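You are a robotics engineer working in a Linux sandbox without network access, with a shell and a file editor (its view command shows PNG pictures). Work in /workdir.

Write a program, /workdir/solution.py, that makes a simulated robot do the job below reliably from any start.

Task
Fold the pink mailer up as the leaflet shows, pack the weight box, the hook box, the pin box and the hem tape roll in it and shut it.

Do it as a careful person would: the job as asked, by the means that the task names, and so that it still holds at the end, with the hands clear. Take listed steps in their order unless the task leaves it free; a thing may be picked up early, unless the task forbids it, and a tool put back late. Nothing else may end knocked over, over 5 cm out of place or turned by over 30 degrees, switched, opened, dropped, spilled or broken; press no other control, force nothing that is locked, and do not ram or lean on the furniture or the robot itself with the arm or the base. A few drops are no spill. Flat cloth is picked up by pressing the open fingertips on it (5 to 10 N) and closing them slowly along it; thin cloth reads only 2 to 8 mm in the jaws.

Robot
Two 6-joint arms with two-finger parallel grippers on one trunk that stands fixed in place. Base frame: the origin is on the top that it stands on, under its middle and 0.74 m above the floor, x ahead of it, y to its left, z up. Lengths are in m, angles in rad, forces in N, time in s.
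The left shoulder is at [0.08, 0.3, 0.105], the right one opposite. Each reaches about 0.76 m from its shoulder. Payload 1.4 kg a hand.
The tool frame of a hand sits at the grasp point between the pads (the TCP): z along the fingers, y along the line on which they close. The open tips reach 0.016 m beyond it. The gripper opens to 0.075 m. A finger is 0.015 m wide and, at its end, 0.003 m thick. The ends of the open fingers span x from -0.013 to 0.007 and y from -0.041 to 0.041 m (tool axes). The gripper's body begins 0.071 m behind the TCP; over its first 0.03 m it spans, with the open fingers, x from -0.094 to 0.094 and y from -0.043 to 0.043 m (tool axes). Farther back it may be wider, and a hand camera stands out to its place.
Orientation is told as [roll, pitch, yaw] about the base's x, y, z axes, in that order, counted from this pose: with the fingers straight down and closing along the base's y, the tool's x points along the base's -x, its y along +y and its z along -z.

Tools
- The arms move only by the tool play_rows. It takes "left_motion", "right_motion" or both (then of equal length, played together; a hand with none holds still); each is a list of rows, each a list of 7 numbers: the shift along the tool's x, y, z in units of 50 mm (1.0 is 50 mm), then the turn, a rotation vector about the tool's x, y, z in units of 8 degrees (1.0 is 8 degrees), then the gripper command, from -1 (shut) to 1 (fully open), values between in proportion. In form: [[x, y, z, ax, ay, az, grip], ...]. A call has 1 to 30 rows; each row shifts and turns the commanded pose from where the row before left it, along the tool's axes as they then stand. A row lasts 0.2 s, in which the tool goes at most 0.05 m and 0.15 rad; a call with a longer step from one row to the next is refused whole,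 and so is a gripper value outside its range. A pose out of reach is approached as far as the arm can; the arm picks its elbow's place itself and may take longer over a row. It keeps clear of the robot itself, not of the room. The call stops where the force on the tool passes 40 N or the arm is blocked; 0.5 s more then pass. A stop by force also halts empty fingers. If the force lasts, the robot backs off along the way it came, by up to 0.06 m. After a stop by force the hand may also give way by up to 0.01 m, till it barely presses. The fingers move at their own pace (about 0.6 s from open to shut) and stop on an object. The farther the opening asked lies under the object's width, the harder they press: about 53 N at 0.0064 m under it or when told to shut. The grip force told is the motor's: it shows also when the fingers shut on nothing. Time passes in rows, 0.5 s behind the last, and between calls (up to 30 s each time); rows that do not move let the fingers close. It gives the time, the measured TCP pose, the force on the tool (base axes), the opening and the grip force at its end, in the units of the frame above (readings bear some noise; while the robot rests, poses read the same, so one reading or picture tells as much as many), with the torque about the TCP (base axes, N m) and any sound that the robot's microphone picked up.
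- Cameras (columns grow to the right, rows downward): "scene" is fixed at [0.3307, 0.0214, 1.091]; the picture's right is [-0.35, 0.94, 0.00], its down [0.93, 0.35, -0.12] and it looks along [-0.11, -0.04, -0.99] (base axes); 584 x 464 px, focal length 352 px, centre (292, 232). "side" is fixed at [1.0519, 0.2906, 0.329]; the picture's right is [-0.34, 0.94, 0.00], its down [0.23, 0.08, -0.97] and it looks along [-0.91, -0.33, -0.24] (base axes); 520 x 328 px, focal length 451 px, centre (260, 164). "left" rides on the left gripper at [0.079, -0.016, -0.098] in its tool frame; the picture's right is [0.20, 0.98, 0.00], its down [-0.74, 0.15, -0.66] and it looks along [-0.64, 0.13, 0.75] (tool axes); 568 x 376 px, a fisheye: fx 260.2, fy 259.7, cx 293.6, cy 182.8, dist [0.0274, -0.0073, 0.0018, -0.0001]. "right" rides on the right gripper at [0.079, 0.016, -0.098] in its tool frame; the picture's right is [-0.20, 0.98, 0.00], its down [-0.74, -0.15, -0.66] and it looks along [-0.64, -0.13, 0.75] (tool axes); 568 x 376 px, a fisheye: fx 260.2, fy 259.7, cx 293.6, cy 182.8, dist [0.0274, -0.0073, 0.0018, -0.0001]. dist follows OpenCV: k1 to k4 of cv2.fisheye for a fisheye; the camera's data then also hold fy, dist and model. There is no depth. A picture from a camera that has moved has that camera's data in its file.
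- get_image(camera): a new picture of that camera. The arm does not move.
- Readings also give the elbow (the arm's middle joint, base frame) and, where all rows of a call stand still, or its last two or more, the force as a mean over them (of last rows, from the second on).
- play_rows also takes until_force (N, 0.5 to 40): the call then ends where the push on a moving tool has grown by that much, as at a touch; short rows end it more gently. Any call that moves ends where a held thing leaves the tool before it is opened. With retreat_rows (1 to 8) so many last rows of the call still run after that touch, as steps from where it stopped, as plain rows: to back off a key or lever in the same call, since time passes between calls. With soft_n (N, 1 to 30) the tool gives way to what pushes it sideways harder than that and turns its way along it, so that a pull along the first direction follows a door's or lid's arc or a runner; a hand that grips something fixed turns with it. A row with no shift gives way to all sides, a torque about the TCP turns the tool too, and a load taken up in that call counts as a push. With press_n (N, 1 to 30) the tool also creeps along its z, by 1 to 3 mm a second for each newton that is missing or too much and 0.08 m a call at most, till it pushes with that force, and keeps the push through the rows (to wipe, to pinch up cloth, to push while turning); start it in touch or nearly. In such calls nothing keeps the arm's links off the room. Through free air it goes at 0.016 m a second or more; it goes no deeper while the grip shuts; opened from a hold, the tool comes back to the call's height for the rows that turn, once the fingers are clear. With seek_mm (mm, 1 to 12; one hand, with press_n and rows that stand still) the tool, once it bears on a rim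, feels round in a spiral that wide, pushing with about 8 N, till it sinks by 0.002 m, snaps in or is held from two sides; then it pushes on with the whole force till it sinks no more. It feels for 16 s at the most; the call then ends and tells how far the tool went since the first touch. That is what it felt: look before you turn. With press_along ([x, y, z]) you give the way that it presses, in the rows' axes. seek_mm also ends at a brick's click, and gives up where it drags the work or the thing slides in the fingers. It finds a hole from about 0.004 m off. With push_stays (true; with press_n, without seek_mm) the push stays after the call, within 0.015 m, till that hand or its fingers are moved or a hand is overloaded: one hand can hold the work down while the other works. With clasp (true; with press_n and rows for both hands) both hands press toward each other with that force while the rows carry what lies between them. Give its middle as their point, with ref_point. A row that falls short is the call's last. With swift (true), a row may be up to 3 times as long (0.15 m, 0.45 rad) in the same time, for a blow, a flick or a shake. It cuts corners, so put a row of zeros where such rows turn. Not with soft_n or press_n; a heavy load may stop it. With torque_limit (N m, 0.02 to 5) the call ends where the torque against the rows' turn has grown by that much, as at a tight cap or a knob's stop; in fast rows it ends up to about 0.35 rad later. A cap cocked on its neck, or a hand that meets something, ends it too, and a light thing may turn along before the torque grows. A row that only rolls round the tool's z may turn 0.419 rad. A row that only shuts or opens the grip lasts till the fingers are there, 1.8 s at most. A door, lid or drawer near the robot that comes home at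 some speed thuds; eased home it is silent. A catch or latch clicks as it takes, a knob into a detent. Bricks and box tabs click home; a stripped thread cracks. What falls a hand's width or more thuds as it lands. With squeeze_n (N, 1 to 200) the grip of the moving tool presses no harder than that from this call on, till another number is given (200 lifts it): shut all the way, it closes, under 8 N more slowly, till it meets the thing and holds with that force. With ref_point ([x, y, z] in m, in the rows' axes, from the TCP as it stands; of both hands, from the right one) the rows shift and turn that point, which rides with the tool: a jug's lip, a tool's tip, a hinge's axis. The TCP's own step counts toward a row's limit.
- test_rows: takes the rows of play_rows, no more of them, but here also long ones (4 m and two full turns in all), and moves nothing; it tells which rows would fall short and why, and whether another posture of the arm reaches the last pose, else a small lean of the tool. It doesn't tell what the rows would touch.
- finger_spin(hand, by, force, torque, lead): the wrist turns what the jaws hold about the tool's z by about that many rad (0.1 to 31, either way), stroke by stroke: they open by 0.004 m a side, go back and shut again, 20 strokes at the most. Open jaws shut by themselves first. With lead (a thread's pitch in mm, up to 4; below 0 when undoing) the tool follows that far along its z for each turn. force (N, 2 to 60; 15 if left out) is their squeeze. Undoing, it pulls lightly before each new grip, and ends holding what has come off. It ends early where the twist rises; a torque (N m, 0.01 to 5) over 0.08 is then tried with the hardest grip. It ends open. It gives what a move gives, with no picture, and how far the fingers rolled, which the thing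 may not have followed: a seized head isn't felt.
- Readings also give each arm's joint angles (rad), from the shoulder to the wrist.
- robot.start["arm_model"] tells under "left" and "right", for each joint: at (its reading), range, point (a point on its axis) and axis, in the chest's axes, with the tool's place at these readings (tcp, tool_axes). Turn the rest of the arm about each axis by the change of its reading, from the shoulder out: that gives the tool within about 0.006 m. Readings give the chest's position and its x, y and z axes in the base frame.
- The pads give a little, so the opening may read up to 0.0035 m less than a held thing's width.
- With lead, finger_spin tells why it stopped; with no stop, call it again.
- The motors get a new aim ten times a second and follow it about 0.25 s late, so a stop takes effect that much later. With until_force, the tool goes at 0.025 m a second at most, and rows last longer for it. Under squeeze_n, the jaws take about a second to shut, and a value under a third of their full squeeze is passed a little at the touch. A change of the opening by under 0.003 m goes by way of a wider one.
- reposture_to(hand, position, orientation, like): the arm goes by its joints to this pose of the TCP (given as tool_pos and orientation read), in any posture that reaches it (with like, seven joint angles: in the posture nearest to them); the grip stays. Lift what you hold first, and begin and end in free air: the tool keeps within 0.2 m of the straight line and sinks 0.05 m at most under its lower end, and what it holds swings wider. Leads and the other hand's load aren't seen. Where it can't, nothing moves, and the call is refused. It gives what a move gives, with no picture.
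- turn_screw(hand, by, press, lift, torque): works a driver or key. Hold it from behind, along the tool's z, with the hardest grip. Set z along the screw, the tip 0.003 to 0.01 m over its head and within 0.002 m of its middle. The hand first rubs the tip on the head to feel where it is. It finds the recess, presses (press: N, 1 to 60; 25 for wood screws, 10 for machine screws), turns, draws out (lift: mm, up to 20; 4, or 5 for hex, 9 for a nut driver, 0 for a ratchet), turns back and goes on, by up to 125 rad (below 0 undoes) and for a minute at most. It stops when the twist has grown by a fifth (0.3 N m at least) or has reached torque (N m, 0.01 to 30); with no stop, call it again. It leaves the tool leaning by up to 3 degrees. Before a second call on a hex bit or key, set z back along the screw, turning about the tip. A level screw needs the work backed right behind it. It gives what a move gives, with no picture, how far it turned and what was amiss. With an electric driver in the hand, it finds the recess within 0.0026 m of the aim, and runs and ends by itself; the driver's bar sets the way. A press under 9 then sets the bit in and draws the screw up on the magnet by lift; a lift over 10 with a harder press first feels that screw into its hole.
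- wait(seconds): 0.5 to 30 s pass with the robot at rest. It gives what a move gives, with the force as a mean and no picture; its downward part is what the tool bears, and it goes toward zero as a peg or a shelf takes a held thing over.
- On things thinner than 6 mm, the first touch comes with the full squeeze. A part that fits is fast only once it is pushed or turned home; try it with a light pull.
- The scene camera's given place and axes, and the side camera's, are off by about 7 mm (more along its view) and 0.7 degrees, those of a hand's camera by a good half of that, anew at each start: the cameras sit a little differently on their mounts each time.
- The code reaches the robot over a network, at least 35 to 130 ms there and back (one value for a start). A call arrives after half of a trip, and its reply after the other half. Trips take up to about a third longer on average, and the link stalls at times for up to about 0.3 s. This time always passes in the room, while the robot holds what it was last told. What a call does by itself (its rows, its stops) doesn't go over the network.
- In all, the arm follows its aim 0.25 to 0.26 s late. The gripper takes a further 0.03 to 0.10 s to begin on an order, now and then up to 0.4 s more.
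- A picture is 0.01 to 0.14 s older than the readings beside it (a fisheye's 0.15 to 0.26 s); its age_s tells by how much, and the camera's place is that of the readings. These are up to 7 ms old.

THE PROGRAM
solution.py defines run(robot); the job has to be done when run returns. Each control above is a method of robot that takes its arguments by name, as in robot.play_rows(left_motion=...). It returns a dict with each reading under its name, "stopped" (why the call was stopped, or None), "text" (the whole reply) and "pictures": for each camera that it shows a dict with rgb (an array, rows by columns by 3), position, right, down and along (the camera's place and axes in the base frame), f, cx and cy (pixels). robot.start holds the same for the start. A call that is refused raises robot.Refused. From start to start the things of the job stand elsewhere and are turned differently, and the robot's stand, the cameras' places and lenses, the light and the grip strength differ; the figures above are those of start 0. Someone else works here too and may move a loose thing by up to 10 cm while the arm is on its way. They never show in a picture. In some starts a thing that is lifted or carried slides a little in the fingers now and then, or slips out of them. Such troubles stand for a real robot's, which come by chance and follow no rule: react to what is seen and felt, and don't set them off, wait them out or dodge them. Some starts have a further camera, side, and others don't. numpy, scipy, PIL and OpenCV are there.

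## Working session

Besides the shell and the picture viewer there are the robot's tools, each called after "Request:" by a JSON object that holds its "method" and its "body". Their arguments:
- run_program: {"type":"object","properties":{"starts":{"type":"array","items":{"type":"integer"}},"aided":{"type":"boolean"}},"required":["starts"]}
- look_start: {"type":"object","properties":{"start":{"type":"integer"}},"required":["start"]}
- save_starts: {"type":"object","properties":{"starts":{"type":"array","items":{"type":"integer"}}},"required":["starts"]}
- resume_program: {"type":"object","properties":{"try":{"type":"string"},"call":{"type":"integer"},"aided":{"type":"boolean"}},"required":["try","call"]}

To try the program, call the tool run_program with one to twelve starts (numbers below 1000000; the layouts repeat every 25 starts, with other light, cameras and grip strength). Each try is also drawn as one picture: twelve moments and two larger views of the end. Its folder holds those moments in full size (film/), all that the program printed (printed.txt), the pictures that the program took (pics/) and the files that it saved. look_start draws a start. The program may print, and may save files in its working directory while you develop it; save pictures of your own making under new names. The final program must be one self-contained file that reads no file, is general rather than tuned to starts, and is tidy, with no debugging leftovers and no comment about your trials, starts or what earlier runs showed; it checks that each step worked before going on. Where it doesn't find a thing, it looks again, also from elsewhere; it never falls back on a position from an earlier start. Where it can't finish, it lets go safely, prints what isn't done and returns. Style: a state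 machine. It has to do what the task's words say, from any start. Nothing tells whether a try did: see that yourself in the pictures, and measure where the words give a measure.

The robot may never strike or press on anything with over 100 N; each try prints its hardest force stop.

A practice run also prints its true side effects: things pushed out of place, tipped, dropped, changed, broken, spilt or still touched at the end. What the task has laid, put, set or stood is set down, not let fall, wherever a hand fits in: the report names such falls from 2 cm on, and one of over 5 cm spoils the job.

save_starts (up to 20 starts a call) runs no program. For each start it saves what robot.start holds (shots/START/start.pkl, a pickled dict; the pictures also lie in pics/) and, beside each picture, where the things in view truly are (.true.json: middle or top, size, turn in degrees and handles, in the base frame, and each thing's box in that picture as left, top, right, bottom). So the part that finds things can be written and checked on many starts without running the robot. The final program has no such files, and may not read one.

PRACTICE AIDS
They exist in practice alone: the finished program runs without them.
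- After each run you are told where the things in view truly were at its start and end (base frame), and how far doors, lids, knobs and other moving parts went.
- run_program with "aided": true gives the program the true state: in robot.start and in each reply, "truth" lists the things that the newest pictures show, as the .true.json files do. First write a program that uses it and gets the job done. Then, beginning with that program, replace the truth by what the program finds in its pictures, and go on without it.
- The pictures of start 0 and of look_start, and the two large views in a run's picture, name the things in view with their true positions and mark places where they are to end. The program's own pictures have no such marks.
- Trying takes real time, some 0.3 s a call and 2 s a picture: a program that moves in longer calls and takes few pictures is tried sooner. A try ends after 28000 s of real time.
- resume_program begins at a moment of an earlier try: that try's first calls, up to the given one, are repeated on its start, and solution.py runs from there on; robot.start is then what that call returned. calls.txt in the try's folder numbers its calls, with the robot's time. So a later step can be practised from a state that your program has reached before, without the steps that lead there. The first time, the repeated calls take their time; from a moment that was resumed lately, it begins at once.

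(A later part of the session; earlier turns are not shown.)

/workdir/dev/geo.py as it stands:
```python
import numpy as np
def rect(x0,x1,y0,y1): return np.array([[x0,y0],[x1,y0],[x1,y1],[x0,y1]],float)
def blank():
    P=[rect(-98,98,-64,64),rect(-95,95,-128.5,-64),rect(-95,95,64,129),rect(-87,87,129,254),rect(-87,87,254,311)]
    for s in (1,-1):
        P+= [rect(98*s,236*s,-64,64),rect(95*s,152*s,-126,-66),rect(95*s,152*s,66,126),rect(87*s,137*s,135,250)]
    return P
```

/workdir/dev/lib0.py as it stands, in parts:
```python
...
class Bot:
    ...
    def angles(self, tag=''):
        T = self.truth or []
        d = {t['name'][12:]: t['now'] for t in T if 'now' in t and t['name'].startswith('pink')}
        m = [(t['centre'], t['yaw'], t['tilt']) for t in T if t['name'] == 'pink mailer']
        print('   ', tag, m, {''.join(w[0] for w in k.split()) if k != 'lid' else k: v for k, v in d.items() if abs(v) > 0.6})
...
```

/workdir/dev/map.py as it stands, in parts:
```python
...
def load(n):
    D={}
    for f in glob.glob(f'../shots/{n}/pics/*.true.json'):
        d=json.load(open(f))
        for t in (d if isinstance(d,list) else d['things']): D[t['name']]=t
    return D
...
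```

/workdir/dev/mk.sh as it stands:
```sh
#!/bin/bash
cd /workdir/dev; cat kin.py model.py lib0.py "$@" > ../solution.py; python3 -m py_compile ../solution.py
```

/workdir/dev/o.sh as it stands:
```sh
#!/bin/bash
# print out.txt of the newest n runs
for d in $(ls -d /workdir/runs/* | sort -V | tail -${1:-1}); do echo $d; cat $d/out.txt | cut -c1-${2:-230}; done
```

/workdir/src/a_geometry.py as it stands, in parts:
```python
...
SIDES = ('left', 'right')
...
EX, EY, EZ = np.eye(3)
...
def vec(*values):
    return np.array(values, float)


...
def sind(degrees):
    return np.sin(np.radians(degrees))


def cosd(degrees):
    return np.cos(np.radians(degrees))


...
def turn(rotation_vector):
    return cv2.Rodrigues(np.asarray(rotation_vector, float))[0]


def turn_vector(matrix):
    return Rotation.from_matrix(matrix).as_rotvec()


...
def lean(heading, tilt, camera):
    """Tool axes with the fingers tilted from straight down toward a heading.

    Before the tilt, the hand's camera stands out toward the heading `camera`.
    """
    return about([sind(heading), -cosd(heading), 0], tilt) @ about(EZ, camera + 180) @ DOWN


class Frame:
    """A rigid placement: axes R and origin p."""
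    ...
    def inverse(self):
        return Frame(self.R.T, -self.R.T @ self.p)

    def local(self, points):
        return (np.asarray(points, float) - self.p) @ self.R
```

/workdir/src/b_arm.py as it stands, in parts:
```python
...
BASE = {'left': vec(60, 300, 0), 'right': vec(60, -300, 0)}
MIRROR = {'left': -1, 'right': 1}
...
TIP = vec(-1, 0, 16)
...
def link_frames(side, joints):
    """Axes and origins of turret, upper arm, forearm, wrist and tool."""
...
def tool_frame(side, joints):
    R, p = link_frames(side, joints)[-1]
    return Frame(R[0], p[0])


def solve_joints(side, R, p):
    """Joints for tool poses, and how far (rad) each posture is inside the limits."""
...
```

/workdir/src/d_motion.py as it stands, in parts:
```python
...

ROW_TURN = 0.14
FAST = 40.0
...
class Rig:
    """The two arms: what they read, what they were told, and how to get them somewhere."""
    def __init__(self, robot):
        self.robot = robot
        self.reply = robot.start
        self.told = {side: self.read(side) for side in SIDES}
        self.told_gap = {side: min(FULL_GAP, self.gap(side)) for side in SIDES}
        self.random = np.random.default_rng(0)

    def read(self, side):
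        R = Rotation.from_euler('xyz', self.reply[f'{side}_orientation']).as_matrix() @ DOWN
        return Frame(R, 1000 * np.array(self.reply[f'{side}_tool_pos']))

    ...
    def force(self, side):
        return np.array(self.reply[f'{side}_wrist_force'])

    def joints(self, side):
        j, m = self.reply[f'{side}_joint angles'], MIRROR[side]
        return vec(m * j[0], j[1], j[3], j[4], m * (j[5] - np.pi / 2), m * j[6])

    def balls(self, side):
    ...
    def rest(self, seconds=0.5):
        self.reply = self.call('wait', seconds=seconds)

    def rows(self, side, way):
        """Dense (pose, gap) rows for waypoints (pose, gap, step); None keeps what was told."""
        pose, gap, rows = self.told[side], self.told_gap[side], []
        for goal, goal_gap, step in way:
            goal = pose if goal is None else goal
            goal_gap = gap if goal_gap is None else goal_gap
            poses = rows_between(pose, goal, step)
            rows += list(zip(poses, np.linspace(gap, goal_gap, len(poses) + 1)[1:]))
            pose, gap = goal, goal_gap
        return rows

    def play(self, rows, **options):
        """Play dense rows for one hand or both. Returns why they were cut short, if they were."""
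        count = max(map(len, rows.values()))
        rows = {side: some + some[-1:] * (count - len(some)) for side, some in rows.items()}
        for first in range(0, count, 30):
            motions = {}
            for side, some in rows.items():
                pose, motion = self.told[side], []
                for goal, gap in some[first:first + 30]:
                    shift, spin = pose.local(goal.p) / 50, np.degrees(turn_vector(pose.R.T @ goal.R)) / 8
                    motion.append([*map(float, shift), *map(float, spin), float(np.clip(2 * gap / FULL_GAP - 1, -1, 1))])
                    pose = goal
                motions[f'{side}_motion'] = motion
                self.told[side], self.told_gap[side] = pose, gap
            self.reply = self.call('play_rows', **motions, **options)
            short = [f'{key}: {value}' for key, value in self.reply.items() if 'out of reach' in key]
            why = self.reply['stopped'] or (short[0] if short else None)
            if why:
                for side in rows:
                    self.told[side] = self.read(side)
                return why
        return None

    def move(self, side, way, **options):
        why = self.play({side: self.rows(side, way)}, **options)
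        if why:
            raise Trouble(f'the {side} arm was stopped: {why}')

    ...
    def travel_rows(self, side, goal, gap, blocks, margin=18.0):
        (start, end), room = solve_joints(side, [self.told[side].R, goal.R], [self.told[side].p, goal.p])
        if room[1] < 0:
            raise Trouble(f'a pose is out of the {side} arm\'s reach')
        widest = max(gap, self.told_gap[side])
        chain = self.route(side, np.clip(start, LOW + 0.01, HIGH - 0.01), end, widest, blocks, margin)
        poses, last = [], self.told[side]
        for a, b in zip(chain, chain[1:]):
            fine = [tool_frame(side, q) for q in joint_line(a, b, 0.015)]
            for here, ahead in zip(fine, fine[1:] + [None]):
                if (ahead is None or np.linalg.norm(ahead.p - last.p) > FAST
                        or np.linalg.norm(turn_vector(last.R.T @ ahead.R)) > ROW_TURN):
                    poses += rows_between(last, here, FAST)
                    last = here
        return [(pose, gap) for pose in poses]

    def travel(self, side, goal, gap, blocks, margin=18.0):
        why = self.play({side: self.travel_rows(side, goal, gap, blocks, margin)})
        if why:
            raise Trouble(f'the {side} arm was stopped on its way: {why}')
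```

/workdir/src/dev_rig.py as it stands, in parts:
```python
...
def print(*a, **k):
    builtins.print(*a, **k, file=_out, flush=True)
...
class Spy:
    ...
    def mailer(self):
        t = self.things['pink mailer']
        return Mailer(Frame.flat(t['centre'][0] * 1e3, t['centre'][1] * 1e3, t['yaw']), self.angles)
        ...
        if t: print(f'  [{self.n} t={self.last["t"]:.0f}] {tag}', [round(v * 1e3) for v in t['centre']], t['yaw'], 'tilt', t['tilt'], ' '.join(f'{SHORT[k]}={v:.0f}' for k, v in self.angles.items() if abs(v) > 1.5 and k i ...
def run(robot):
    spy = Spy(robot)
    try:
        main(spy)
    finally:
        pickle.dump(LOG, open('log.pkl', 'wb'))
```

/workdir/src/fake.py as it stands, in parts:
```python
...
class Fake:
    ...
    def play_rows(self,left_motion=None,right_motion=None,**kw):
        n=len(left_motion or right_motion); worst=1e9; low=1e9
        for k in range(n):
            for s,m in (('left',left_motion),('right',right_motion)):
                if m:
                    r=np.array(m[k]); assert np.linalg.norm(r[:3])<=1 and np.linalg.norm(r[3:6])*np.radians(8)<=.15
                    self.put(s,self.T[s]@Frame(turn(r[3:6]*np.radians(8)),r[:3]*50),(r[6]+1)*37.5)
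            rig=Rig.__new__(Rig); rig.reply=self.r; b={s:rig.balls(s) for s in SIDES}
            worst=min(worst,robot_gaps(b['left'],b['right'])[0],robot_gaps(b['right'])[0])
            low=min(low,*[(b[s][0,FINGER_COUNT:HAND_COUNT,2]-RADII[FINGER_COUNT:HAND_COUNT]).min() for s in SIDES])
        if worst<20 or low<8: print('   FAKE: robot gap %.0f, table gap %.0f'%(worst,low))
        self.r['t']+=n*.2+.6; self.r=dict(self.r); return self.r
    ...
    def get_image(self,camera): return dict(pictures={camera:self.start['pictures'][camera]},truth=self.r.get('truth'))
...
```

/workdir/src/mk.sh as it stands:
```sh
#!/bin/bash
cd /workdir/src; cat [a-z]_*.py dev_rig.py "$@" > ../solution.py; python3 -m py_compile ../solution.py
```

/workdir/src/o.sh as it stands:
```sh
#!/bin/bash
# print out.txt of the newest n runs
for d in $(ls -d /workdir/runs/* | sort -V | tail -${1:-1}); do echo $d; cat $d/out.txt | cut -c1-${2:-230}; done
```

View /workdir/start0/pics/000_scene.png

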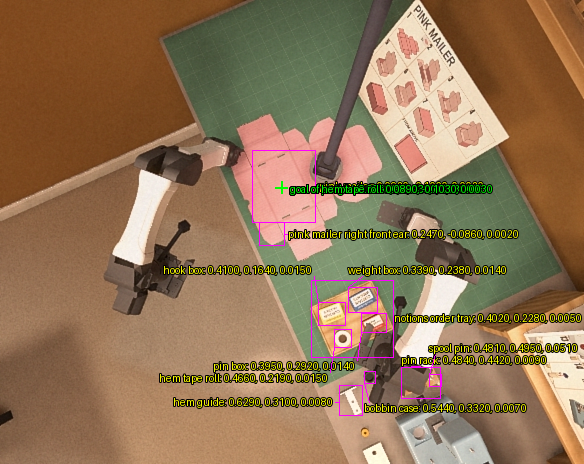

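View /workdir/start0/pics/000_side.png

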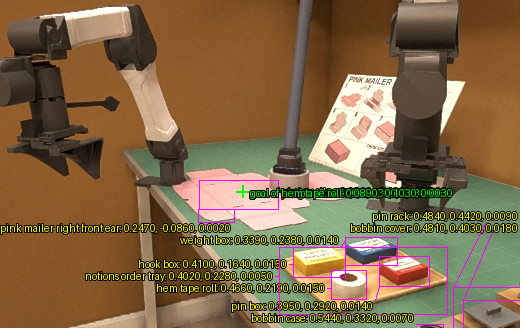

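```bash
cd /workdir; cat src/x1.py; cat dev/map.py; ls pics | tail -50; ls runs; python3 -c "
import json
for t in json.load(open('shots/0/pics/000_scene.true.json'))['things']: print(t)
"
```

```text
def main(spy):
    rig=Rig(spy); M=spy.mailer(); rs=np.random.default_rng(1)
    blocks=[(Frame(),vec(380,120,0),vec(700,450,30)),(Frame.flat(-72,437,46),vec(-200,-90,0),vec(200,90,280))]
    for side in ('right','left'):
        done=0
        while done<13:
            R=lean(rs.uniform(-180,180),rs.uniform(0,45),rs.uniform(-180,180)); p=vec(rs.uniform(120,450),rs.uniform(-250,250),rs.uniform(30,170))
            T=Frame(R,p); q,room=solve_joints(side,R,p)
            if room[0]<.1 or min(g[0] for g in rig.clearance(side,q,75,blocks))<40: continue
            c=T([79,0,-98]); a=R@unit([-.64,-.13*MIRROR[side],.75])
            if a[2]>-.6 or np.linalg.norm(M.frame.local(c-a*c[2]/a[2])[:2]-[0,30])>90 or c[2]<130: continue
            rig.travel(side,T,75 if done%3 else 0,blocks,30); spy.get_image(camera=side); done+=1
            print(side,rig.joints(side).round(2).tolist(),rig.read(side).p-p)
        spy.get_image(camera='scene')
        if side=='right': rig.travel(side,Frame(DOWN,(400,-300,120)),75,blocks,30)
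import json,glob,cv2,numpy as np,sys
from geo import *
def load(n):
    D={}
    for f in glob.glob(f'../shots/{n}/pics/*.true.json'):
        d=json.load(open(f))
        for t in (d if isinstance(d,list) else d['things']): D[t['name']]=t
    return D
S=330
def px(p): p=np.atleast_2d(p); return np.c_[ (0.62-p[:,1])*S, (0.7-p[:,0])*S].astype(np.int32)
def place(P,c,yaw):
    a=np.radians(yaw); return P@np.array([[np.cos(a),np.sin(a)],[-np.sin(a),np.cos(a)]])+c[:2]
if __name__=='__main__':
  cx,cy,cyaw=map(float,sys.argv[1:4]); ims=[]
  for n in range(25):
    D=load(n); im=np.full((int(.95*S),int(1.08*S),3),255,np.uint8); m=D['pink mailer']
    cv2.polylines(im,[px(place(np.array([[-1,-.178],[1,-.178]]),m['centre'],m['yaw']))],0,(0,128,0),1)
    for P in blank():
        cv2.polylines(im,[px(place(P/1e3,m['centre'],m['yaw']))],1,(220,200,255),1)
        cv2.polylines(im,[px(place(P/1e3,[cx,cy],cyaw))],1,(0,0,255),1)
    for k,t in D.items():
        if k.startswith('pink') or 'size' not in t: continue
        w,h=t['size'][:2]; cv2.polylines(im,[px(place(rect(-w/2,w/2,-h/2,h/2),t['centre'],t['yaw']))],1,(255,0,0),1)
    for c in ([0,0],[.06,.3],[.06,-.3]): cv2.circle(im,tuple(int(v) for v in px(c)[0]),int(.035*S),(0,0,0),-1)
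    cv2.putText(im,str(n),(5,20),0,.7,(0,0,0),2); im[0]=0; im[:,0]=0; ims.append(im)
    t=D['notions order tray']; print(n,m['centre'][:2],t['centre'][:2],t['yaw'],end=' | ')
  cv2.imwrite('../pics/a.png',np.vstack([np.hstack(ims[k:k+5]) for k in range(0,25,5)]))
a.png
b.png
c.png
m0.png
m12.png
m18.png
m6.png
ortho.png
003_start4
004_start4
005_start4
006_start4
007_start4
008_start4
009_start4
010_start4
011_start4
012_start2
012_start20
012_start4
012_start7
013_start4
014_start4
015_start4
016_start0
016_start6
017_start6
018_start2
019_start2
020_start29
020_start4
{'name': 'pink mailer', 'centre': [0.092, -0.106, 0.002], 'size': [0.196, 0.128, 0.003], 'yaw': 45.0, 'tilt': 0, 'foot_top_z': [0.0, 0.003], 'box': [252, 150, 315, 222]}
{'name': 'weight box', 'centre': [0.339, 0.238, 0.014], 'size': [0.072, 0.046, 0.018], 'yaw': -42.0, 'tilt': 0, 'foot_top_z': [0.005, 0.023], 'box': [348, 287, 377, 312]}
{'name': 'pink mailer inside', 'top': [0.089, -0.103, 0.003], 'size': [0.152, 0.101], 'yaw': 45.0}
{'name': 'hook box', 'centre': [0.41, 0.164, 0.015], 'size': [0.068, 0.046, 0.02], 'yaw': -49.0, 'tilt': 0, 'foot_top_z': [0.005, 0.025], 'box': [318, 302, 345, 325]}
{'name': 'pin box', 'centre': [0.395, 0.292, 0.014], 'size': [0.06, 0.04, 0.018], 'yaw': -44.0, 'tilt': 0, 'foot_top_z': [0.005, 0.023], 'box': [361, 313, 386, 332]}
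{'name': 'hem tape roll', 'centre': [0.466, 0.219, 0.015], 'size': [0.048, 0.048, 0.02], 'yaw': -46.0, 'tilt': 0, 'foot_top_z': [0.005, 0.025], 'box': [334, 329, 351, 347]}
{'name': 'notions order tray', 'centre': [0.402, 0.228, 0.005], 'size': [0.205, 0.16, 0.009], 'yaw': -46.0, 'tilt': 0, 'foot_top_z': [0.0, 0.009], 'box': [311, 280, 393, 357]}
{'name': 'bobbin cover', 'centre': [0.481, 0.403, 0.018], 'size': [0.046, 0.054, 0.012], 'yaw': 45.0, 'tilt': 0, 'foot_top_z': [0.012, 0.024]}
{'name': 'thread guide post', 'centre': [0.431, 0.445, 0.027], 'size': [0.016, 0.016, 0.037], 'yaw': 45.0, 'tilt': 0, 'foot_top_z': [0.008, 0.045]}
{'name': 'bobbin case', 'centre': [0.544, 0.332, 0.007], 'size': [0.032, 0.032, 0.014], 'yaw': 45.0, 'tilt': 0, 'foot_top_z': [0.0, 0.015], 'box': [364, 371, 375, 383]}
{'name': 'pin rack', 'centre': [0.484, 0.442, 0.009], 'size': [0.12, 0.12, 0.018], 'yaw': 45.0, 'tilt': 0, 'foot_top_z': [0.0, 0.018], 'box': [401, 367, 440, 398]}
{'name': 'spool felt', 'centre': [0.528, 0.45, 0.015], 'size': [0.032, 0.032, 0.005], 'yaw': 45.0, 'tilt': 0, 'foot_top_z': [0.012, 0.017]}
{'name': 'spool pin', 'centre': [0.481, 0.495, 0.051], 'size': [0.018, 0.018, 0.087], 'yaw': 45.0, 'tilt': 0, 'foot_top_z': [0.008, 0.095], 'box': [429, 374, 441, 386]}
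{'name': 'wound bobbin', 'centre': [0.594, 0.382, 0.006], 'size': [0.02, 0.02, 0.012], 'yaw': 45.0, 'tilt': 0, 'foot_top_z': [0.0, 0.012]}
{'name': 'hem guide', 'centre': [0.629, 0.31, 0.008], 'size': [0.078, 0.056, 0.016], 'yaw': 45.0, 'tilt': 0, 'foot_top_z': [0.0, 0.016], 'box': [339, 385, 362, 415]}
{'name': 'pink mailer right front ear', 'centre': [0.247, -0.086, 0.002], 'handles': [[0.26, -0.067, 0.002]], 'moves': 'turns', 'axis': [0.71, -0.71, 0.0], 'pivot': [0.228, -0.108, 0.002], 'now': -0.0, 'shut_open': [90.0, 0.0], 'box': [259, 222, 284, 245]}
```

```bash
cd /workdir/src; cat > v2.py <<'E'
for f in ('a_geometry','b_arm','c_mailer','d_motion'): exec(open(f+'.py').read())
import pickle
from scipy.optimize import least_squares
np.set_printoptions(precision=1,suppress=True,linewidth=200)
D=pickle.load(open('calib.pkl','rb'))
def grav(side,q):
    fr=link_frames(side,q); masses=[(1,fr[1][1][0]+fr[1][0][0][:,2]*132,.8),(2,fr[2][1][0]+fr[2][0][0]@vec(-60,0,130),.8),(3,fr[3][1][0]+fr[3][0][0]@vec(0,0,50),.4),(5,fr[4][1][0]+fr[4][0][0]@vec(-25,0,-110),.7)]
    ax=[(EZ,BASE[side]),(fr[1][0][0][:,1],fr[1][1][0]),(fr[1][0][0][:,1],fr[2][1][0]),(fr[1][0][0][:,1],fr[3][1][0]),(fr[3][0][0][:,0],fr[3][1][0]+fr[3][0][0][:,2]*74),(fr[4][0][0][:,2],fr[3][1][0]+fr[3][0][0][:,2]*74)]
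    return np.array([sum(np.cross(p-o,-9.81*m*EZ)@a/1e3 for k,p,m in masses if k>=j) for j,(a,o) in enumerate(ax)])
for (run,s),L in D.items():
    if s=='scene':
        for l in L: print(run,'scene',l[4]-l[2],np.degrees(turn_vector(l[3]@l[1].T)),l[5])
        continue
    data=[]
    for last,R0,p0,R1,p1,r,n in L:
        if r>.8 or n<150: continue
        rig=Rig.__new__(Rig); rig.reply=last; T=rig.read(s); q=solve_joints(s,T.R,T.p)[0][0]
        data.append((q,T.inverse()@Frame(R0,p0),Frame(R1,p1),grav(s,q)))
    def res(x,mode):
        out=[]
        for q,C,Tt,g in data:
            qq=q+np.radians(x[:6])+(np.radians(x[12:18])*g if mode else 0)
            P=tool_frame(s,qq)@C@Frame(turn(np.radians(x[6:9])),x[9:12])
            look=Tt.local([233,35,0])
            out+=list(P(look)-Tt(look))+list(np.degrees(turn_vector(P.R@Tt.R.T))*2)
        return np.r_[out,x[:6]/5,x[6:9]/.5,x[9:12]/4,x[12:18]/2]
    for mode in (0,1):
        x=least_squares(res,np.zeros(18),args=(mode,),loss='soft_l1').x; r=res(x,mode)[:-18].reshape(-1,6)
        print(run,s,len(data),'joint',x[:6],'camrot',x[6:9],'campos',x[9:12],'sag',x[12:18].round(2).tolist(),'rms',r.std(0))
E
python3 v2.py
```

```text
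020_start4 right 13 joint [-1.4  0.4  1.2  0.4 -0.9  1.6] camrot [-0.3 -0.1  0.1] campos [-4.1  1.2  6.1] sag [0.0, 0.0, 0.0, 0.0, 0.0, 0.0] rms [2.  2.3 1.3 0.8 0.9 1.6]
020_start4 right 13 joint [-1.7  0.8 -0.6  1.4 -1.1  1.5] camrot [-0.  -0.2 -0. ] campos [-3.8 -1.1  8.7] sag [0.0, -0.07, 0.22, 1.16, 0.7, 1.09] rms [1.9 2.  1.1 0.7 0.9 1.5]
020_start4 scene [-22.1 -57.3 -16.6] [ 2.2 -0.7  0.3] 0.3508854503974962
020_start4 scene [-31.7 -35.   -8.8] [ 1.2 -1.1 -0.2] 0.4256183134719326
020_start4 left 13 joint [-0.6 -1.6  2.7 -3.2  1.6 -2. ] camrot [-0.4 -0.  -0.2] campos [3.8 3.3 1.3] sag [0.0, 0.0, 0.0, 0.0, 0.0, 0.0] rms [2.5 1.2 1.8 1.1 1.2 2. ]
020_start4 left 13 joint [-0.5 -2.8  1.7 -3.   1.7 -2. ] camrot [-0.2 -0.  -0.2] campos [3.5 2.2 2.3] sag [-0.0, 0.17, 0.24, 0.6, 0.97, -0.05] rms [2.5 1.1 1.6 1.1 1.  2. ]
020_start29 right 13 joint [-1.4  0.9  0.9  0.3 -0.8  1.3] camrot [-0.  -0.5 -0.1] campos [-5.   2.1  1.7] sag [0.0, 0.0, 0.0, 0.0, 0.0, 0.0] rms [1.1 2.3 0.9 1.  1.  0.8]
020_start29 right 13 joint [-1.7  1.2 -0.9  1.1 -1.2  0.9] camrot [ 0.2 -0.8 -0.3] campos [-4.2  0.4  4. ] sag [-0.0, -0.06, 0.3, 1.2, 0.08, 0.54] rms [0.7 2.  0.6 0.8 1.1 0.7]
020_start29 scene [  6.1 -29.3  -2.9] [ 1.4 -0.1  0.2] 0.43546676904419496
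020_start29 scene [31.9  2.6 -1.1] [-0.2  1.2 -0.1] 0.3667251641190694
020_start29 left 13 joint [-0.3 -1.8  3.8 -4.2  1.6 -1.8] camrot [-0.1  0.3  0.2] campos [-0.3  3.4 -1.8] sag [0.0, 0.0, 0.0, 0.0, 0.0, 0.0] rms [0.7 1.2 1.4 0.7 1.1 0.9]
020_start29 left 13 joint [-0.3 -3.5  4.  -4.   1.7 -1.7] camrot [0.2 0.3 0.3] campos [-0.6  2.8 -0.9] sag [-0.0, 0.3, -0.07, 0.79, 0.69, 0.13] rms [0.7 0.9 0.7 0.8 0.8 0.9]
```

```bash
cd /workdir/src; python3 - <<'E'
s=open('d_motion.py').read()
s=s.replace('''        self.reply = robot.start
        self.told = {side: self.read(side) for side in SIDES}
''','''        self.reply = robot.start
        self.bias = {side: np.zeros(6) for side in SIDES}
        self.sent = {side: self.read(side) for side in SIDES}
''')
s=s.replace('''    def joints(self, side):
        j, m = self.reply[f'{side}_joint angles'], MIRROR[side]
        return vec(m * j[0], j[1], j[3], j[4], m * (j[5] - np.pi / 2), m * j[6])
''','''    def corrected(self, side, pose, sign=1):
        """Where the tool really is when it reads `pose`; with sign -1, the other way round."""
        return tool_frame(side, solve_joints(side, pose.R, pose.p)[0][0] + sign * self.bias[side])

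    def pose(self, side):
        return self.corrected(side, self.read(side))

    def told(self, side):
        return self.corrected(side, self.sent[side])

    def joints(self, side):
        pose = self.read(side)
        return solve_joints(side, pose.R, pose.p)[0][0] + self.bias[side]
''')
s=s.replace("pose, gap, rows = self.told[side], self.told_gap[side], []","pose, gap, rows = self.told(side), self.told_gap[side], []")
s=s.replace('''                pose, motion = self.told[side], []
                for goal, gap in some[first:first + 30]:
''','''                pose, motion = self.sent[side], []
                for goal, gap in some[first:first + 30]:
                    goal = self.corrected(side, goal, -1)
''')
s=s.replace("self.told[side], self.told_gap[side] = pose, gap","self.sent[side], self.told_gap[side] = pose, gap")
s=s.replace("self.told[side] = self.read(side)","self.sent[side] = self.read(side)")
s=s.replace('''        (start, end), room = solve_joints(side, [self.told[side].R, goal.R], [self.told[side].p, goal.p])
''','''        last = self.told(side)
        (start, end), room = solve_joints(side, [last.R, goal.R], [last.p, goal.p])
''').replace("poses, last = [], self.told[side]","poses = []").replace("ROW_TURN = 0.14","ROW_TURN = 0.135")
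open('d_motion.py','w').write(s)
s=open('fake.py').read()
s=s.replace("rig=Rig.__new__(Rig); rig.reply=self.r;","rig=Rig.__new__(Rig); rig.reply=self.r; rig.bias=BIAS;")
open('fake.py','w').write(s)
s=open('dev_rig.py').read()
s=s.replace("def run(robot):",'''BIAS={'right':np.radians([-1.4,.65,1.05,.35,-.85,1.45]),'left':np.radians([-.45,-1.7,3.2,-3.7,1.6,-1.9])}
def run(robot):''')
open('dev_rig.py','w').write(s)
E
cat > x2.py <<'E'
def tip_pose(F,point,heading,tilt,camera,ytool=0):
    R=F.R@lean(heading,tilt,camera); return Frame(R,F(point)-R@(TIP+EY*ytool))
def main(spy):
    rig=Rig(spy); rig.bias=BIAS; M=spy.mailer(); F=M.frame
    def tell(tag,s='right',yt=0): spy.tell(tag); print('        tip',F.local(rig.pose(s)(TIP+EY*yt)),'cmd',F.local(rig.told(s)(TIP+EY*yt)),'F',rig.force(s)@F.R)
    blocks=[(Frame(),vec(380,120,0),vec(700,450,30))]+M.blocks()
    X=-30
    H=lambda z:tip_pose(F,(X,35,z),-90,25,0)
    rig.travel('left',H(25),0,blocks); tell('above','left'); rig.move('left',[(H(-12),0,4)]); tell('hold','left')
    R=F.R@lean(90,10,180); yt=-37.5*np.sign((R@EY)@F.R[:,1])
    S=lambda y,z:tip_pose(F,(X,y,z),90,10,180,yt)
    rig.travel('right',S(-145,25),75,blocks); tell('above',yt=yt); rig.move('right',[(S(-145,-3),75,4)]); tell('down',yt=yt)
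    rig.move('right',[(S(-112,-1),75,4)]); tell('push',yt=yt)
    for a in (8,16,24,32,42,55):
        r=64.5-14; rig.move('right',[(S(-64-r*cosd(a),1+64.5*sind(a)*.9),75,4)]); tell(f'a{a}',yt=yt)
    spy.get_image(camera='side')
    rig.move('right',[(S(-145,45),75,8)]); tell('off',yt=yt)
E
./mk.sh x2.py; python3 fake.py 4 | tail -30
```

```text
  [1 t=4] above [233, 35, 2] 45.0 tilt 0 
        tip [-30.  35.  25.] cmd [-30.  35.  25.] F [ 0.3 -1.  -0.4]
  [2 t=7] hold [233, 35, 2] 45.0 tilt 0 
        tip [-30.  35. -12.] cmd [-30.  35. -12.] F [ 0.3 -1.  -0.4]
  [3 t=9] above [233, 35, 2] 45.0 tilt 0 
        tip [ -30. -145.   25.] cmd [ -30. -145.   25.] F [-0.1  0.8 -0.3]
  [4 t=11] down [233, 35, 2] 45.0 tilt 0 
        tip [ -30. -145.   -3.] cmd [ -30. -145.   -3.] F [-0.1  0.8 -0.3]
  [5 t=14] push [233, 35, 2] 45.0 tilt 0 
        tip [ -30. -112.   -1.] cmd [ -30. -112.   -1.] F [-0.1  0.8 -0.3]
  [6 t=15] a8 [233, 35, 2] 45.0 tilt 0 
        tip [ -30.  -114.     9.1] cmd [ -30.  -114.     9.1] F [-0.1  0.8 -0.3]
  [7 t=16] a16 [233, 35, 2] 45.0 tilt 0 
        tip [ -30.  -112.5   17. ] cmd [ -30.  -112.5   17. ] F [-0.1  0.8 -0.3]
  [8 t=17] a24 [233, 35, 2] 45.0 tilt 0 
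        tip [ -30.  -110.1   24.6] cmd [ -30.  -110.1   24.6] F [-0.1  0.8 -0.3]
  [9 t=18] a32 [233, 35, 2] 45.0 tilt 0 
        tip [ -30.  -106.8   31.8] cmd [ -30.  -106.8   31.8] F [-0.1  0.8 -0.3]
  [10 t=19] a42 [233, 35, 2] 45.0 tilt 0 
        tip [ -30.  -101.5   39.8] cmd [ -30.  -101.5   39.8] F [-0.1  0.8 -0.3]
  [11 t=21] a55 [233, 35, 2] 45.0 tilt 0 
        tip [-30.  -93.   48.6] cmd [-30.  -93.   48.6] F [-0.1  0.8 -0.3]
  [13 t=23] off [233, 35, 2] 45.0 tilt 0 
        tip [ -30. -145.   45.] cmd [ -30. -145.   45.] F [-0.1  0.8 -0.3]
robot time 23 cpu 0.2
```

Request:
{"method": "run_program", "body": {"starts": [4], "aided": true}}

```text
start 4: the program ran to its end; ended at 22 s after 13 calls; force stops 0; side effects: hem mailer is still touched; picture: runs/021_start4/film.png
truly, at the start (base frame, m): pink mailer middle [0.233, 0.035, 0.002], turned 45.0 degrees; weight box middle [0.544, 0.328, 0.014], turned -137.0 degrees; pink mailer inside top [0.231, 0.038, 0.003], turned 45.0 degrees; hook box middle [0.465, 0.264, 0.015], turned -144.0 degrees; pin box middle [0.593, 0.267, 0.014], turned -139.0 degrees; hem tape roll middle [0.514, 0.202, 0.015], turned -141.0 degrees; pink mailer right inner wall middle [0.376, 0.178, 0.002], turned to 0.0 degrees (shut 90.0, open 0.0); notions order tray middle [0.529, 0.265, 0.005], turned -141.0 degrees; pink mailer right wall top middle [0.351, 0.153, 0.002], turned to 0.0 degrees (shut 90.0, open 0.0); pink mailer right back ear middle [0.253, 0.19, 0.002], turned to 0.0 degrees (shut 90.0, open 0.0); pink mailer right outer wall middle [0.326, 0.128, 0.002], turned to 0.0 degrees (shut 90.0, open 0.0); pink mailer right lid wing middle [0.176, 0.25, 0.002], turned to 0.0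 degrees (shut 90.0, open 0.0); pink mailer right front ear middle [0.388, 0.055, 0.002], turned to -0.0 degrees (shut 90.0, open 0.0); pink mailer left front ear middle [0.213, -0.119, 0.002], turned to -0.0 degrees (shut 90.0, open 0.0); pink mailer front wall middle [0.301, -0.033, 0.002], turned to 0.0 degrees (shut 90.0, open 0.0); pink mailer back wall middle [0.165, 0.104, 0.002], turned to -0.0 degrees (shut 90.0, open 0.0)
truly, at the end (base frame, m): pink mailer middle [0.235, 0.034, 0.002], turned 45.0 degrees; weight box middle [0.544, 0.328, 0.014], turned -137.0 degrees; pink mailer inside top [0.232, 0.037, 0.003], turned 45.0 degrees; hook box middle [0.465, 0.264, 0.015], turned -144.0 degrees; pin box middle [0.593, 0.267, 0.014], turned -139.0 degrees; hem tape roll middle [0.514, 0.202, 0.015], turned -141.0 degrees; pink mailer back wall middle [0.167, 0.102, 0.002], turned to 0.0 degrees (shut 90.0, open 0.0); pink mailer front wall middle [0.303, -0.034, 0.002], turned to 0.0 degrees (shut 90.0, open 0.0); pink mailer left outer wall middle [0.143, -0.059, 0.002], turned to 0.0 degrees (shut 90.0, open 0.0); pink mailer left back ear middle [0.08, 0.013, 0.002], turned to 0.0 degrees (shut 90.0, open 0.0); pink mailer left front ear middle [0.215, -0.121, 0.002], turned to 0.0 degrees (shut 90.0, open 0.0); pink mailer left wall top middle [0.117, -0.084, 0.002], turned to -0.0 degrees (shut 90.0, open 0.0); pink mailer lid middle [0.099, 0.169, 0.002], turned to -0.0 degrees (shut 90.0, open 0.0); pink mailer right front ear middle [0.39, 0.054, 0.002], turned to -0.0 degrees (shut 90.0, open 0.0); pink mailer right back ear middle [0.255, 0.189, 0.002], turned to 0.0 degrees (shut 90.0, open 0.0); pink mailer right outer wall middle [0.327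, 0.127, 0.002], turned to 0.0 degrees (shut 90.0, open 0.0)
truly, parts that move: pink mailer right inner wall turns from 90 (shut) to 0 (open) degrees: 0 at the start, 0 to 0 on the way, 0 at the end; pink mailer right wall top turns from 90 (shut) to 0 (open) degrees: 0 at the start, 0 to 0 on the way, 0 at the end; pink mailer right back ear turns from 90 (shut) to 0 (open) degrees: 0 at the start, 0 to 0 on the way, 0 at the end; pink mailer right outer wall turns from 90 (shut) to 0 (open) degrees: 0 at the start, 0 to 0 on the way, 0 at the end; pink mailer right lid wing turns from 90 (shut) to 0 (open) degrees: 0 at the start, 0 to 0 on the way, 0 at the end; pink mailer right front ear turns from 90 (shut) to 0 (open) degrees: -0 at the start, -0 to -0 on the way, -0 at the end; pink mailer left front ear turns from 90 (shut) to 0 (open) degrees: -0 at the start, -0 to -0 on the way, 0 at the end; pink mailer front wall turns from 90 (shut) to 0 (open) degrees: 0 at the start, 0 to 0 on the way, 0 at the end
```

```bash
cd /workdir/src; ./o.sh 1
```

```text
/workdir/runs/021_start4
  [1 t=4] above [233, 35, 2] 45.0 tilt 0 
        tip [-29.7  35.   22.8] cmd [-30.  35.  25.] F [ 0.6  0.2 -0.6]
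  [2 t=7] hold [235, 34, 2] 45.0 tilt 0 
        tip [-32.2  32.3  -1.3] cmd [-30.  35. -12.] F [-0.2  2.5  4.9]
  [3 t=9] above [235, 34, 2] 45.0 tilt 0 
        tip [ -28.6 -146.1   23.8] cmd [ -30. -145.   25.] F [2.8 0.4 0.1]
  [4 t=11] down [235, 34, 2] 45.0 tilt 0 
        tip [ -26.  -145.9    3.9] cmd [ -30. -145.   -3.] F [-0.2  0.5 -0.3]
  [5 t=13] push [235, 34, 2] 45.0 tilt 0 
        tip [ -29.2 -115.3    0.5] cmd [ -30. -112.   -1.] F [ 0.8 -0.1 -0.3]
  [6 t=15] a8 [235, 34, 2] 45.0 tilt 0 
        tip [ -32.4 -116.3    2.8] cmd [ -30.  -114.     9.1] F [ 0.6 -0.5 -0.3]
  [7 t=16] a16 [235, 34, 2] 45.0 tilt 0 
        tip [ -32.3 -115.5    8.7] cmd [ -30.  -112.5   17. ] F [-0.3 -0.6 -1.2]
  [8 t=17] a24 [235, 34, 2] 45.0 tilt 0 
        tip [ -33.2 -113.8   14.6] cmd [ -30.  -110.1   24.6] F [-0.4 -0.4 -0.4]
  [9 t=18] a32 [235, 34, 2] 45.0 tilt 0 
        tip [ -33.3 -108.8   21.6] cmd [ -30.  -106.8   31.8] F [ 0.4 -0.8 -0.4]
  [10 t=19] a42 [235, 34, 2] 45.0 tilt 0 
        tip [ -31.6 -104.6   31.5] cmd [ -30.  -101.5   39.8] F [ 0.8  0.9 -1.2]
  [11 t=20] a55 [235, 34, 2] 45.0 tilt 0 
        tip [-32.1 -97.1  39.2] cmd [-30.  -93.   48.6] F [-0.4 -0.8 -0.9]
  [13 t=22] off [235, 34, 2] 45.0 tilt 0 
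        tip [ -32.3 -144.4   38.9] cmd [ -30. -145.   45.] F [-0.5 -0.1 -0.9]
```

```bash
cd /workdir/src; python3 - <<'E'
s=open('x2.py').read()
s=s.replace("rig.move('right',[(S(-145,-3),75,4)]); tell('down',yt=yt)","rig.move('right',[(S(-145,-18),75,4)]); tell('down',yt=yt); z0=F.local(rig.pose('right')(TIP+EY*yt))[2]")
s=s.replace("rig.move('right',[(S(-112,-1),75,4)]); tell('push',yt=yt)","rig.move('right',[(S(-142,z0-4),75,4),(S(-125,z0-4),75,4)]); tell('push',yt=yt); rig.move('right',[(S(-110,z0-3),75,4)]); tell('push',yt=yt)")
s=s.replace("1+64.5*sind(a)*.9","z0+5+64.5*sind(a)*.9").replace("H(-12)","H(-17)")
open('x2.py','w').write(s)
E
./mk.sh x2.py
```

```text
(no output)
```

Request:
{"method": "run_program", "body": {"starts": [4], "aided": true}}

```text
start 4: the program ran to its end; ended at 25 s after 14 calls; force stops 0; side effects: hem mailer is still touched; picture: runs/022_start4/film.png
truly, at the start (base frame, m): pink mailer middle [0.233, 0.035, 0.002], turned 45.0 degrees; weight box middle [0.544, 0.328, 0.014], turned -137.0 degrees; pink mailer inside top [0.231, 0.038, 0.003], turned 45.0 degrees; hook box middle [0.465, 0.264, 0.015], turned -144.0 degrees; pin box middle [0.593, 0.267, 0.014], turned -139.0 degrees; hem tape roll middle [0.514, 0.202, 0.015], turned -141.0 degrees; pink mailer right inner wall middle [0.376, 0.178, 0.002], turned to 0.0 degrees (shut 90.0, open 0.0); notions order tray middle [0.529, 0.265, 0.005], turned -141.0 degrees; pink mailer right wall top middle [0.351, 0.153, 0.002], turned to 0.0 degrees (shut 90.0, open 0.0); pink mailer right back ear middle [0.253, 0.19, 0.002], turned to 0.0 degrees (shut 90.0, open 0.0); pink mailer right outer wall middle [0.326, 0.128, 0.002], turned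 to 0.0 degrees (shut 90.0, open 0.0); pink mailer right lid wing middle [0.176, 0.25, 0.002], turned to 0.0 degrees (shut 90.0, open 0.0); pink mailer right front ear middle [0.388, 0.055, 0.002], turned to -0.0 degrees (shut 90.0, open 0.0); pink mailer left front ear middle [0.213, -0.119, 0.002], turned to -0.0 degrees (shut 90.0, open 0.0); pink mailer front wall middle [0.301, -0.033, 0.002], turned to 0.0 degrees (shut 90.0, open 0.0); pink mailer back wall middle [0.165, 0.104, 0.002], turned to -0.0 degrees (shut 90.0, open 0.0)
truly, at the end (base frame, m): pink mailer middle [0.238, 0.031, 0.002], turned 45.0 degrees; weight box middle [0.544, 0.328, 0.014], turned -137.0 degrees; pink mailer inside top [0.235, 0.034, 0.003], turned 45.0 degrees; hook box middle [0.465, 0.264, 0.015], turned -144.0 degrees; pin box middle [0.593, 0.267, 0.014], turned -139.0 degrees; hem tape roll middle [0.514, 0.202, 0.015], turned -141.0 degrees; pink mailer back wall middle [0.169, 0.1, 0.002], turned to 0.0 degrees (shut 90.0, open 0.0); pink mailer front wall middle [0.306, -0.036, 0.002], turned to 0.2 degrees (shut 90.0, open 0.0); pink mailer left outer wall middle [0.145, -0.062, 0.002], turned to 0.0 degrees (shut 90.0, open 0.0); pink mailer left back ear middle [0.083, 0.011, 0.002], turned to 0.0 degrees (shut 90.0, open 0.0); pink mailer left front ear middle [0.218, -0.123, 0.002], turned to 0.0 degrees (shut 90.0, open 0.0); pink mailer left wall top middle [0.12, -0.087, 0.002], turned to -0.0 degrees (shut 90.0, open 0.0); pink mailer lid middle [0.102, 0.166, 0.002], turned to -0.0 degrees (shut 90.0, open 0.0); pink mailer right front ear middle [0.392, 0.052, 0.002], turned to -0.0 degrees (shut 90.0, open 0.0); pink mailer right back ear middle [0.257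, 0.186, 0.002], turned to 0.0 degrees (shut 90.0, open 0.0); pink mailer left lid wing middle [0.023, 0.088, 0.002], turned to 0.0 degrees (shut 90.0, open 0.0)
truly, parts that move: pink mailer right inner wall turns from 90 (shut) to 0 (open) degrees: 0 at the start, 0 to 0 on the way, 0 at the end; pink mailer right wall top turns from 90 (shut) to 0 (open) degrees: 0 at the start, 0 to 0 on the way, 0 at the end; pink mailer right back ear turns from 90 (shut) to 0 (open) degrees: 0 at the start, 0 to 0 on the way, 0 at the end; pink mailer right outer wall turns from 90 (shut) to 0 (open) degrees: 0 at the start, 0 to 0 on the way, 0 at the end; pink mailer right lid wing turns from 90 (shut) to 0 (open) degrees: 0 at the start, 0 to 0 on the way, 0 at the end; pink mailer right front ear turns from 90 (shut) to 0 (open) degrees: -0 at the start, -0 to -0 on the way, -0 at the end; pink mailer left front ear turns from 90 (shut) to 0 (open) degrees: -0 at the start, -0 to -0 on the way, 0 at the end; pink mailer front wall turns from 90 (shut) to 0 (open) degrees: 0 at the start, 0 to 7.3 on the way, 0.2 at the end
```

```bash
cd /workdir/src; ./o.sh 1
```

```text
/workdir/runs/022_start4
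  [1 t=4] above [233, 35, 2] 45.0 tilt 0 
        tip [-30.2  34.9  22.6] cmd [-30.  35.  25.] F [-0.4 -0.5 -0.3]
  [2 t=7] hold [237, 32, 2] 45.0 tilt 0 
        tip [-32.   28.5  -1.5] cmd [-30.  35. -17.] F [-0.7  5.7 10.4]
  [3 t=9] above [237, 32, 2] 45.0 tilt 0 
        tip [ -28.1 -145.5   24.7] cmd [ -30. -145.   25.] F [ 0.6  0.4 -0.8]
  [4 t=12] down [237, 32, 2] 45.0 tilt 0 
        tip [ -26.6 -145.8   -5.8] cmd [ -30. -145.  -18.] F [ 1.1 -0.6  6. ]
  [5 t=14] push [237, 32, 2] 45.0 tilt 0 
        tip [ -26.3 -132.8   -5.2] cmd [ -30.  -125.    -9.8] F [ 1.6 -1.6  2.5]
  [6 t=15] push [237, 32, 2] 45.0 tilt 0 
        tip [ -26. -131.   -5.] cmd [ -30.  -110.    -8.8] F [ 2.8 -4.5  3.7]
  [7 t=17] a8 [237, 32, 2] 45.0 tilt 0 fw=2
        tip [ -27.3 -131.3   -2.4] cmd [ -30.  -114.     7.2] F [ 0.4 -4.2 -0.9]
  [8 t=18] a16 [237, 32, 2] 45.0 tilt 0 fw=7
        tip [ -27.4 -131.1    4.2] cmd [ -30.  -112.5   15.2] F [ 0.1 -2.9 -3.8]
  [9 t=19] a24 [237, 32, 2] 45.0 tilt 0 
        tip [ -31.6 -113.5   13.9] cmd [ -30.  -110.1   22.8] F [-0.2  0.1 -1.1]
  [10 t=20] a32 [237, 32, 2] 45.0 tilt 0 
        tip [ -32.2 -111.1   21.6] cmd [ -30.  -106.8   29.9] F [ 0.1 -0.1 -1.6]
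  [11 t=21] a42 [237, 32, 2] 45.0 tilt 0 
        tip [ -32.6 -106.8   29.5] cmd [ -30.  -101.5   38. ] F [-0.8 -1.2 -1.6]
  [12 t=22] a55 [238, 31, 2] 45.0 tilt 0 
        tip [-31.2 -97.7  38.6] cmd [-30.  -93.   46.7] F [ 0.2  0.2 -1.8]
  [14 t=24] off [238, 31, 2] 45.0 tilt 0 
        tip [ -31.  -146.6   40.2] cmd [ -30. -145.   45.] F [-2.1 -0.6 -0.7]
```

```bash
cd /workdir/src; cat > x3.py <<'E'
def tip_pose(F,point,heading,tilt,camera,ytool=0):
    R=F.R@lean(heading,tilt,camera); return Frame(R,F(point)-R@(TIP+EY*ytool))
def main(spy):
    rig=Rig(spy); rig.bias=BIAS; M=spy.mailer(); F=M.frame
    def tell(tag,s='right',yt=0): spy.tell(tag); print('        tip',F.local(rig.pose(s)(TIP+EY*yt)),'cmd',F.local(rig.told(s)(TIP+EY*yt)),'F',rig.force(s)@F.R)
    blocks=[(Frame(),vec(380,120,0),vec(700,450,30))]+M.blocks()
    X=-30
    H=lambda z:tip_pose(F,(X,35+(z<0)*5,z),-90,25,0)
    rig.travel('left',H(25),0,blocks); rig.move('left',[(H(-20),0,4)]); tell('hold','left')
    for tilt,pre,step in ((7,18,12),(7,28,12),(12,28,12),(5,35,20)):
        F=spy.mailer().frame
        R=F.R@lean(90,tilt,180); yt=-37.5*np.sign((R@EY)@F.R[:,1])
        S=lambda y,z:tip_pose(F,(X,y,z),90,tilt,180,yt)
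        rig.travel('right',S(-142,18),75,blocks); rig.move('right',[(S(-142,-18),75,4)]); z0=F.local(rig.pose('right')(TIP+EY*yt))[2]
        rig.move('right',[(S(-139,z0-4),75,4),(S(-128.5+pre,z0-3),75,5)]); tell(f'push {tilt} {pre} {step}',yt=yt)
        r=64.5-pre
        rig.move('right',[(S(-64-r*cosd(a),z0+8+r*sind(a)),75,step) for a in (20,45)]); tell('up',yt=yt)
        rig.rest(2); tell('rest',yt=yt)
        rig.move('right',[(S(-150,45),75,15)]); tell('off',yt=yt)
        if spy.angles['front wall']>4: break
E
./mk.sh x3.py; python3 fake.py 4 | grep -v '^  '
```

```text
robot time 52 cpu 0.3
```

Request:
{"method": "run_program", "body": {"starts": [4], "aided": true}}

```text
start 4: the program crashed; ended at 28 s after 12 calls; force stops 1, the hardest at 40 N; side effects: none; picture: runs/023_start4/film.png
truly, at the start (base frame, m): pink mailer middle [0.233, 0.035, 0.002], turned 45.0 degrees; weight box middle [0.544, 0.328, 0.014], turned -137.0 degrees; pink mailer inside top [0.231, 0.038, 0.003], turned 45.0 degrees; hook box middle [0.465, 0.264, 0.015], turned -144.0 degrees; pin box middle [0.593, 0.267, 0.014], turned -139.0 degrees; hem tape roll middle [0.514, 0.202, 0.015], turned -141.0 degrees; pink mailer right inner wall middle [0.376, 0.178, 0.002], turned to 0.0 degrees (shut 90.0, open 0.0); notions order tray middle [0.529, 0.265, 0.005], turned -141.0 degrees; pink mailer right wall top middle [0.351, 0.153, 0.002], turned to 0.0 degrees (shut 90.0, open 0.0); pink mailer right back ear middle [0.253, 0.19, 0.002], turned to 0.0 degrees (shut 90.0, open 0.0); pink mailer right outer wall middle [0.326, 0.128, 0.002], turned to 0.0 degrees (shut 90.0, open 0.0); pink mailer right lid wing middle [0.176, 0.25,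 0.002], turned to 0.0 degrees (shut 90.0, open 0.0); pink mailer right front ear middle [0.388, 0.055, 0.002], turned to -0.0 degrees (shut 90.0, open 0.0); pink mailer left front ear middle [0.213, -0.119, 0.002], turned to -0.0 degrees (shut 90.0, open 0.0); pink mailer front wall middle [0.301, -0.033, 0.002], turned to 0.0 degrees (shut 90.0, open 0.0); pink mailer back wall middle [0.165, 0.104, 0.002], turned to -0.0 degrees (shut 90.0, open 0.0)
truly, at the end (base frame, m): pink mailer middle [0.237, 0.032, 0.002], turned 45.0 degrees; weight box middle [0.544, 0.328, 0.014], turned -137.0 degrees; pink mailer inside top [0.234, 0.034, 0.003], turned 45.0 degrees; hook box middle [0.465, 0.264, 0.015], turned -144.0 degrees; pin box middle [0.593, 0.267, 0.014], turned -139.0 degrees; hem tape roll middle [0.514, 0.202, 0.015], turned -141.0 degrees; pink mailer front wall middle [0.306, -0.036, 0.002], turned to 0.0 degrees (shut 90.0, open 0.0); pink mailer back wall middle [0.169, 0.1, 0.002], turned to 0.0 degrees (shut 90.0, open 0.0); pink mailer left outer wall middle [0.145, -0.061, 0.002], turned to 0.0 degrees (shut 90.0, open 0.0); pink mailer left front ear middle [0.218, -0.123, 0.002], turned to 0.0 degrees (shut 90.0, open 0.0); pink mailer left back ear middle [0.083, 0.011, 0.002], turned to 0.0 degrees (shut 90.0, open 0.0); pink mailer left wall top middle [0.12, -0.087, 0.002], turned to -0.0 degrees (shut 90.0, open 0.0); pink mailer right front ear middle [0.392, 0.052, 0.002], turned to 0.0 degrees (shut 90.0, open 0.0); pink mailer lid middle [0.101, 0.166, 0.002], turned to 0.0 degrees (shut 90.0, open 0.0); pink mailer right back ear middle [0.257, 0.186, 0.002], turned to 0.0 degrees (shut 90.0, open 0.0); pink mailer left lid wing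 middle [0.022, 0.088, 0.002], turned to 0.0 degrees (shut 90.0, open 0.0)
truly, parts that move: pink mailer right inner wall turns from 90 (shut) to 0 (open) degrees: 0 at the start, 0 to 0 on the way, 0 at the end; pink mailer right wall top turns from 90 (shut) to 0 (open) degrees: 0 at the start, 0 to 0 on the way, 0 at the end; pink mailer right back ear turns from 90 (shut) to 0 (open) degrees: 0 at the start, 0 to 0 on the way, 0 at the end; pink mailer right outer wall turns from 90 (shut) to 0 (open) degrees: 0 at the start, 0 to 0 on the way, 0 at the end; pink mailer right lid wing turns from 90 (shut) to 0 (open) degrees: 0 at the start, 0 to 0 on the way, 0 at the end; pink mailer right front ear turns from 90 (shut) to 0 (open) degrees: -0 at the start, -0 to -0 on the way, 0 at the end; pink mailer left front ear turns from 90 (shut) to 0 (open) degrees: -0 at the start, -0 to -0 on the way, 0 at the end; pink mailer front wall turns from 90 (shut) to 0 (open) degrees: 0 at the start, 0 to 0.6 on the way, 0 at the end
Traceback (most recent call last):
  File "solution.py", line 525, in run
    main(spy)
    ~~~~^^^^^
  File "solution.py", line 544, in main
    rig.move('right',[(S(-64-r*cosd(a),z0+8+r*sind(a)),75,step) for a in (20,45)]); tell('up',yt=yt)
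    ~~~~~~~~^^^^^^^^^^^^^^^^^^^^^^^^^^^^^^^^^^^^^^^^^^^^^^^^^^^^^^^^^^^^^^^^^^^^^^
  File "solution.py", line 408, in move
    raise Trouble(f'the {side} arm was stopped: {why}')
<run_path>.Trouble: the right arm was stopped: stopped in row 4 (left hand): the force on the tool passed its limit at 40 N (the readings are from after the stop); the commanded pose is now the measured one
```

```bash
cd /workdir/src; ./o.sh 1
```

```text
/workdir/runs/023_start4
  [2 t=7] hold [238, 31, 2] 45.0 tilt 0 
        tip [-32.2  31.3  -1.8] cmd [-30.  40. -20.] F [-0.6  4.7 10. ]
  [5 t=14] push 7 18 12 [238, 31, 2] 45.0 tilt 0 
        tip [ -26.4 -125.7   -5.1] cmd [ -30.  -110.5   -8.8] F [ 3.3 -3.4  1.3]
  [6 t=16] up [238, 31, 2] 45.0 tilt 0 
        tip [ -31.  -100.6   27.6] cmd [-30.  -96.9  35. ] F [ 0.6 -0.1 -0.5]
  [7 t=18] rest [238, 31, 2] 45.0 tilt 0 
        tip [ -30.9 -100.4   27.7] cmd [-30.  -96.9  35. ] F [ 0.  -0.6 -1.1]
  [8 t=20] off [238, 31, 2] 45.0 tilt 0 
        tip [ -32.2 -148.2   38.6] cmd [ -30. -150.   45.] F [-0.5 -0.5  0. ]
  [11 t=26] push 7 28 12 [238, 31, 2] 45.0 tilt 0 
        tip [ -25.1 -125.4   -4.3] cmd [ -30.  -100.5   -9.1] F [ 1.1 -6.2  0. ]
   ! 12 stopped in row 4 (left hand): the force on the tool passed its limit at 40 N (the readings are from after the stop); the commanded pose is now the measured one ['stopped in row 4 (left hand): the force on the tool passed i
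```

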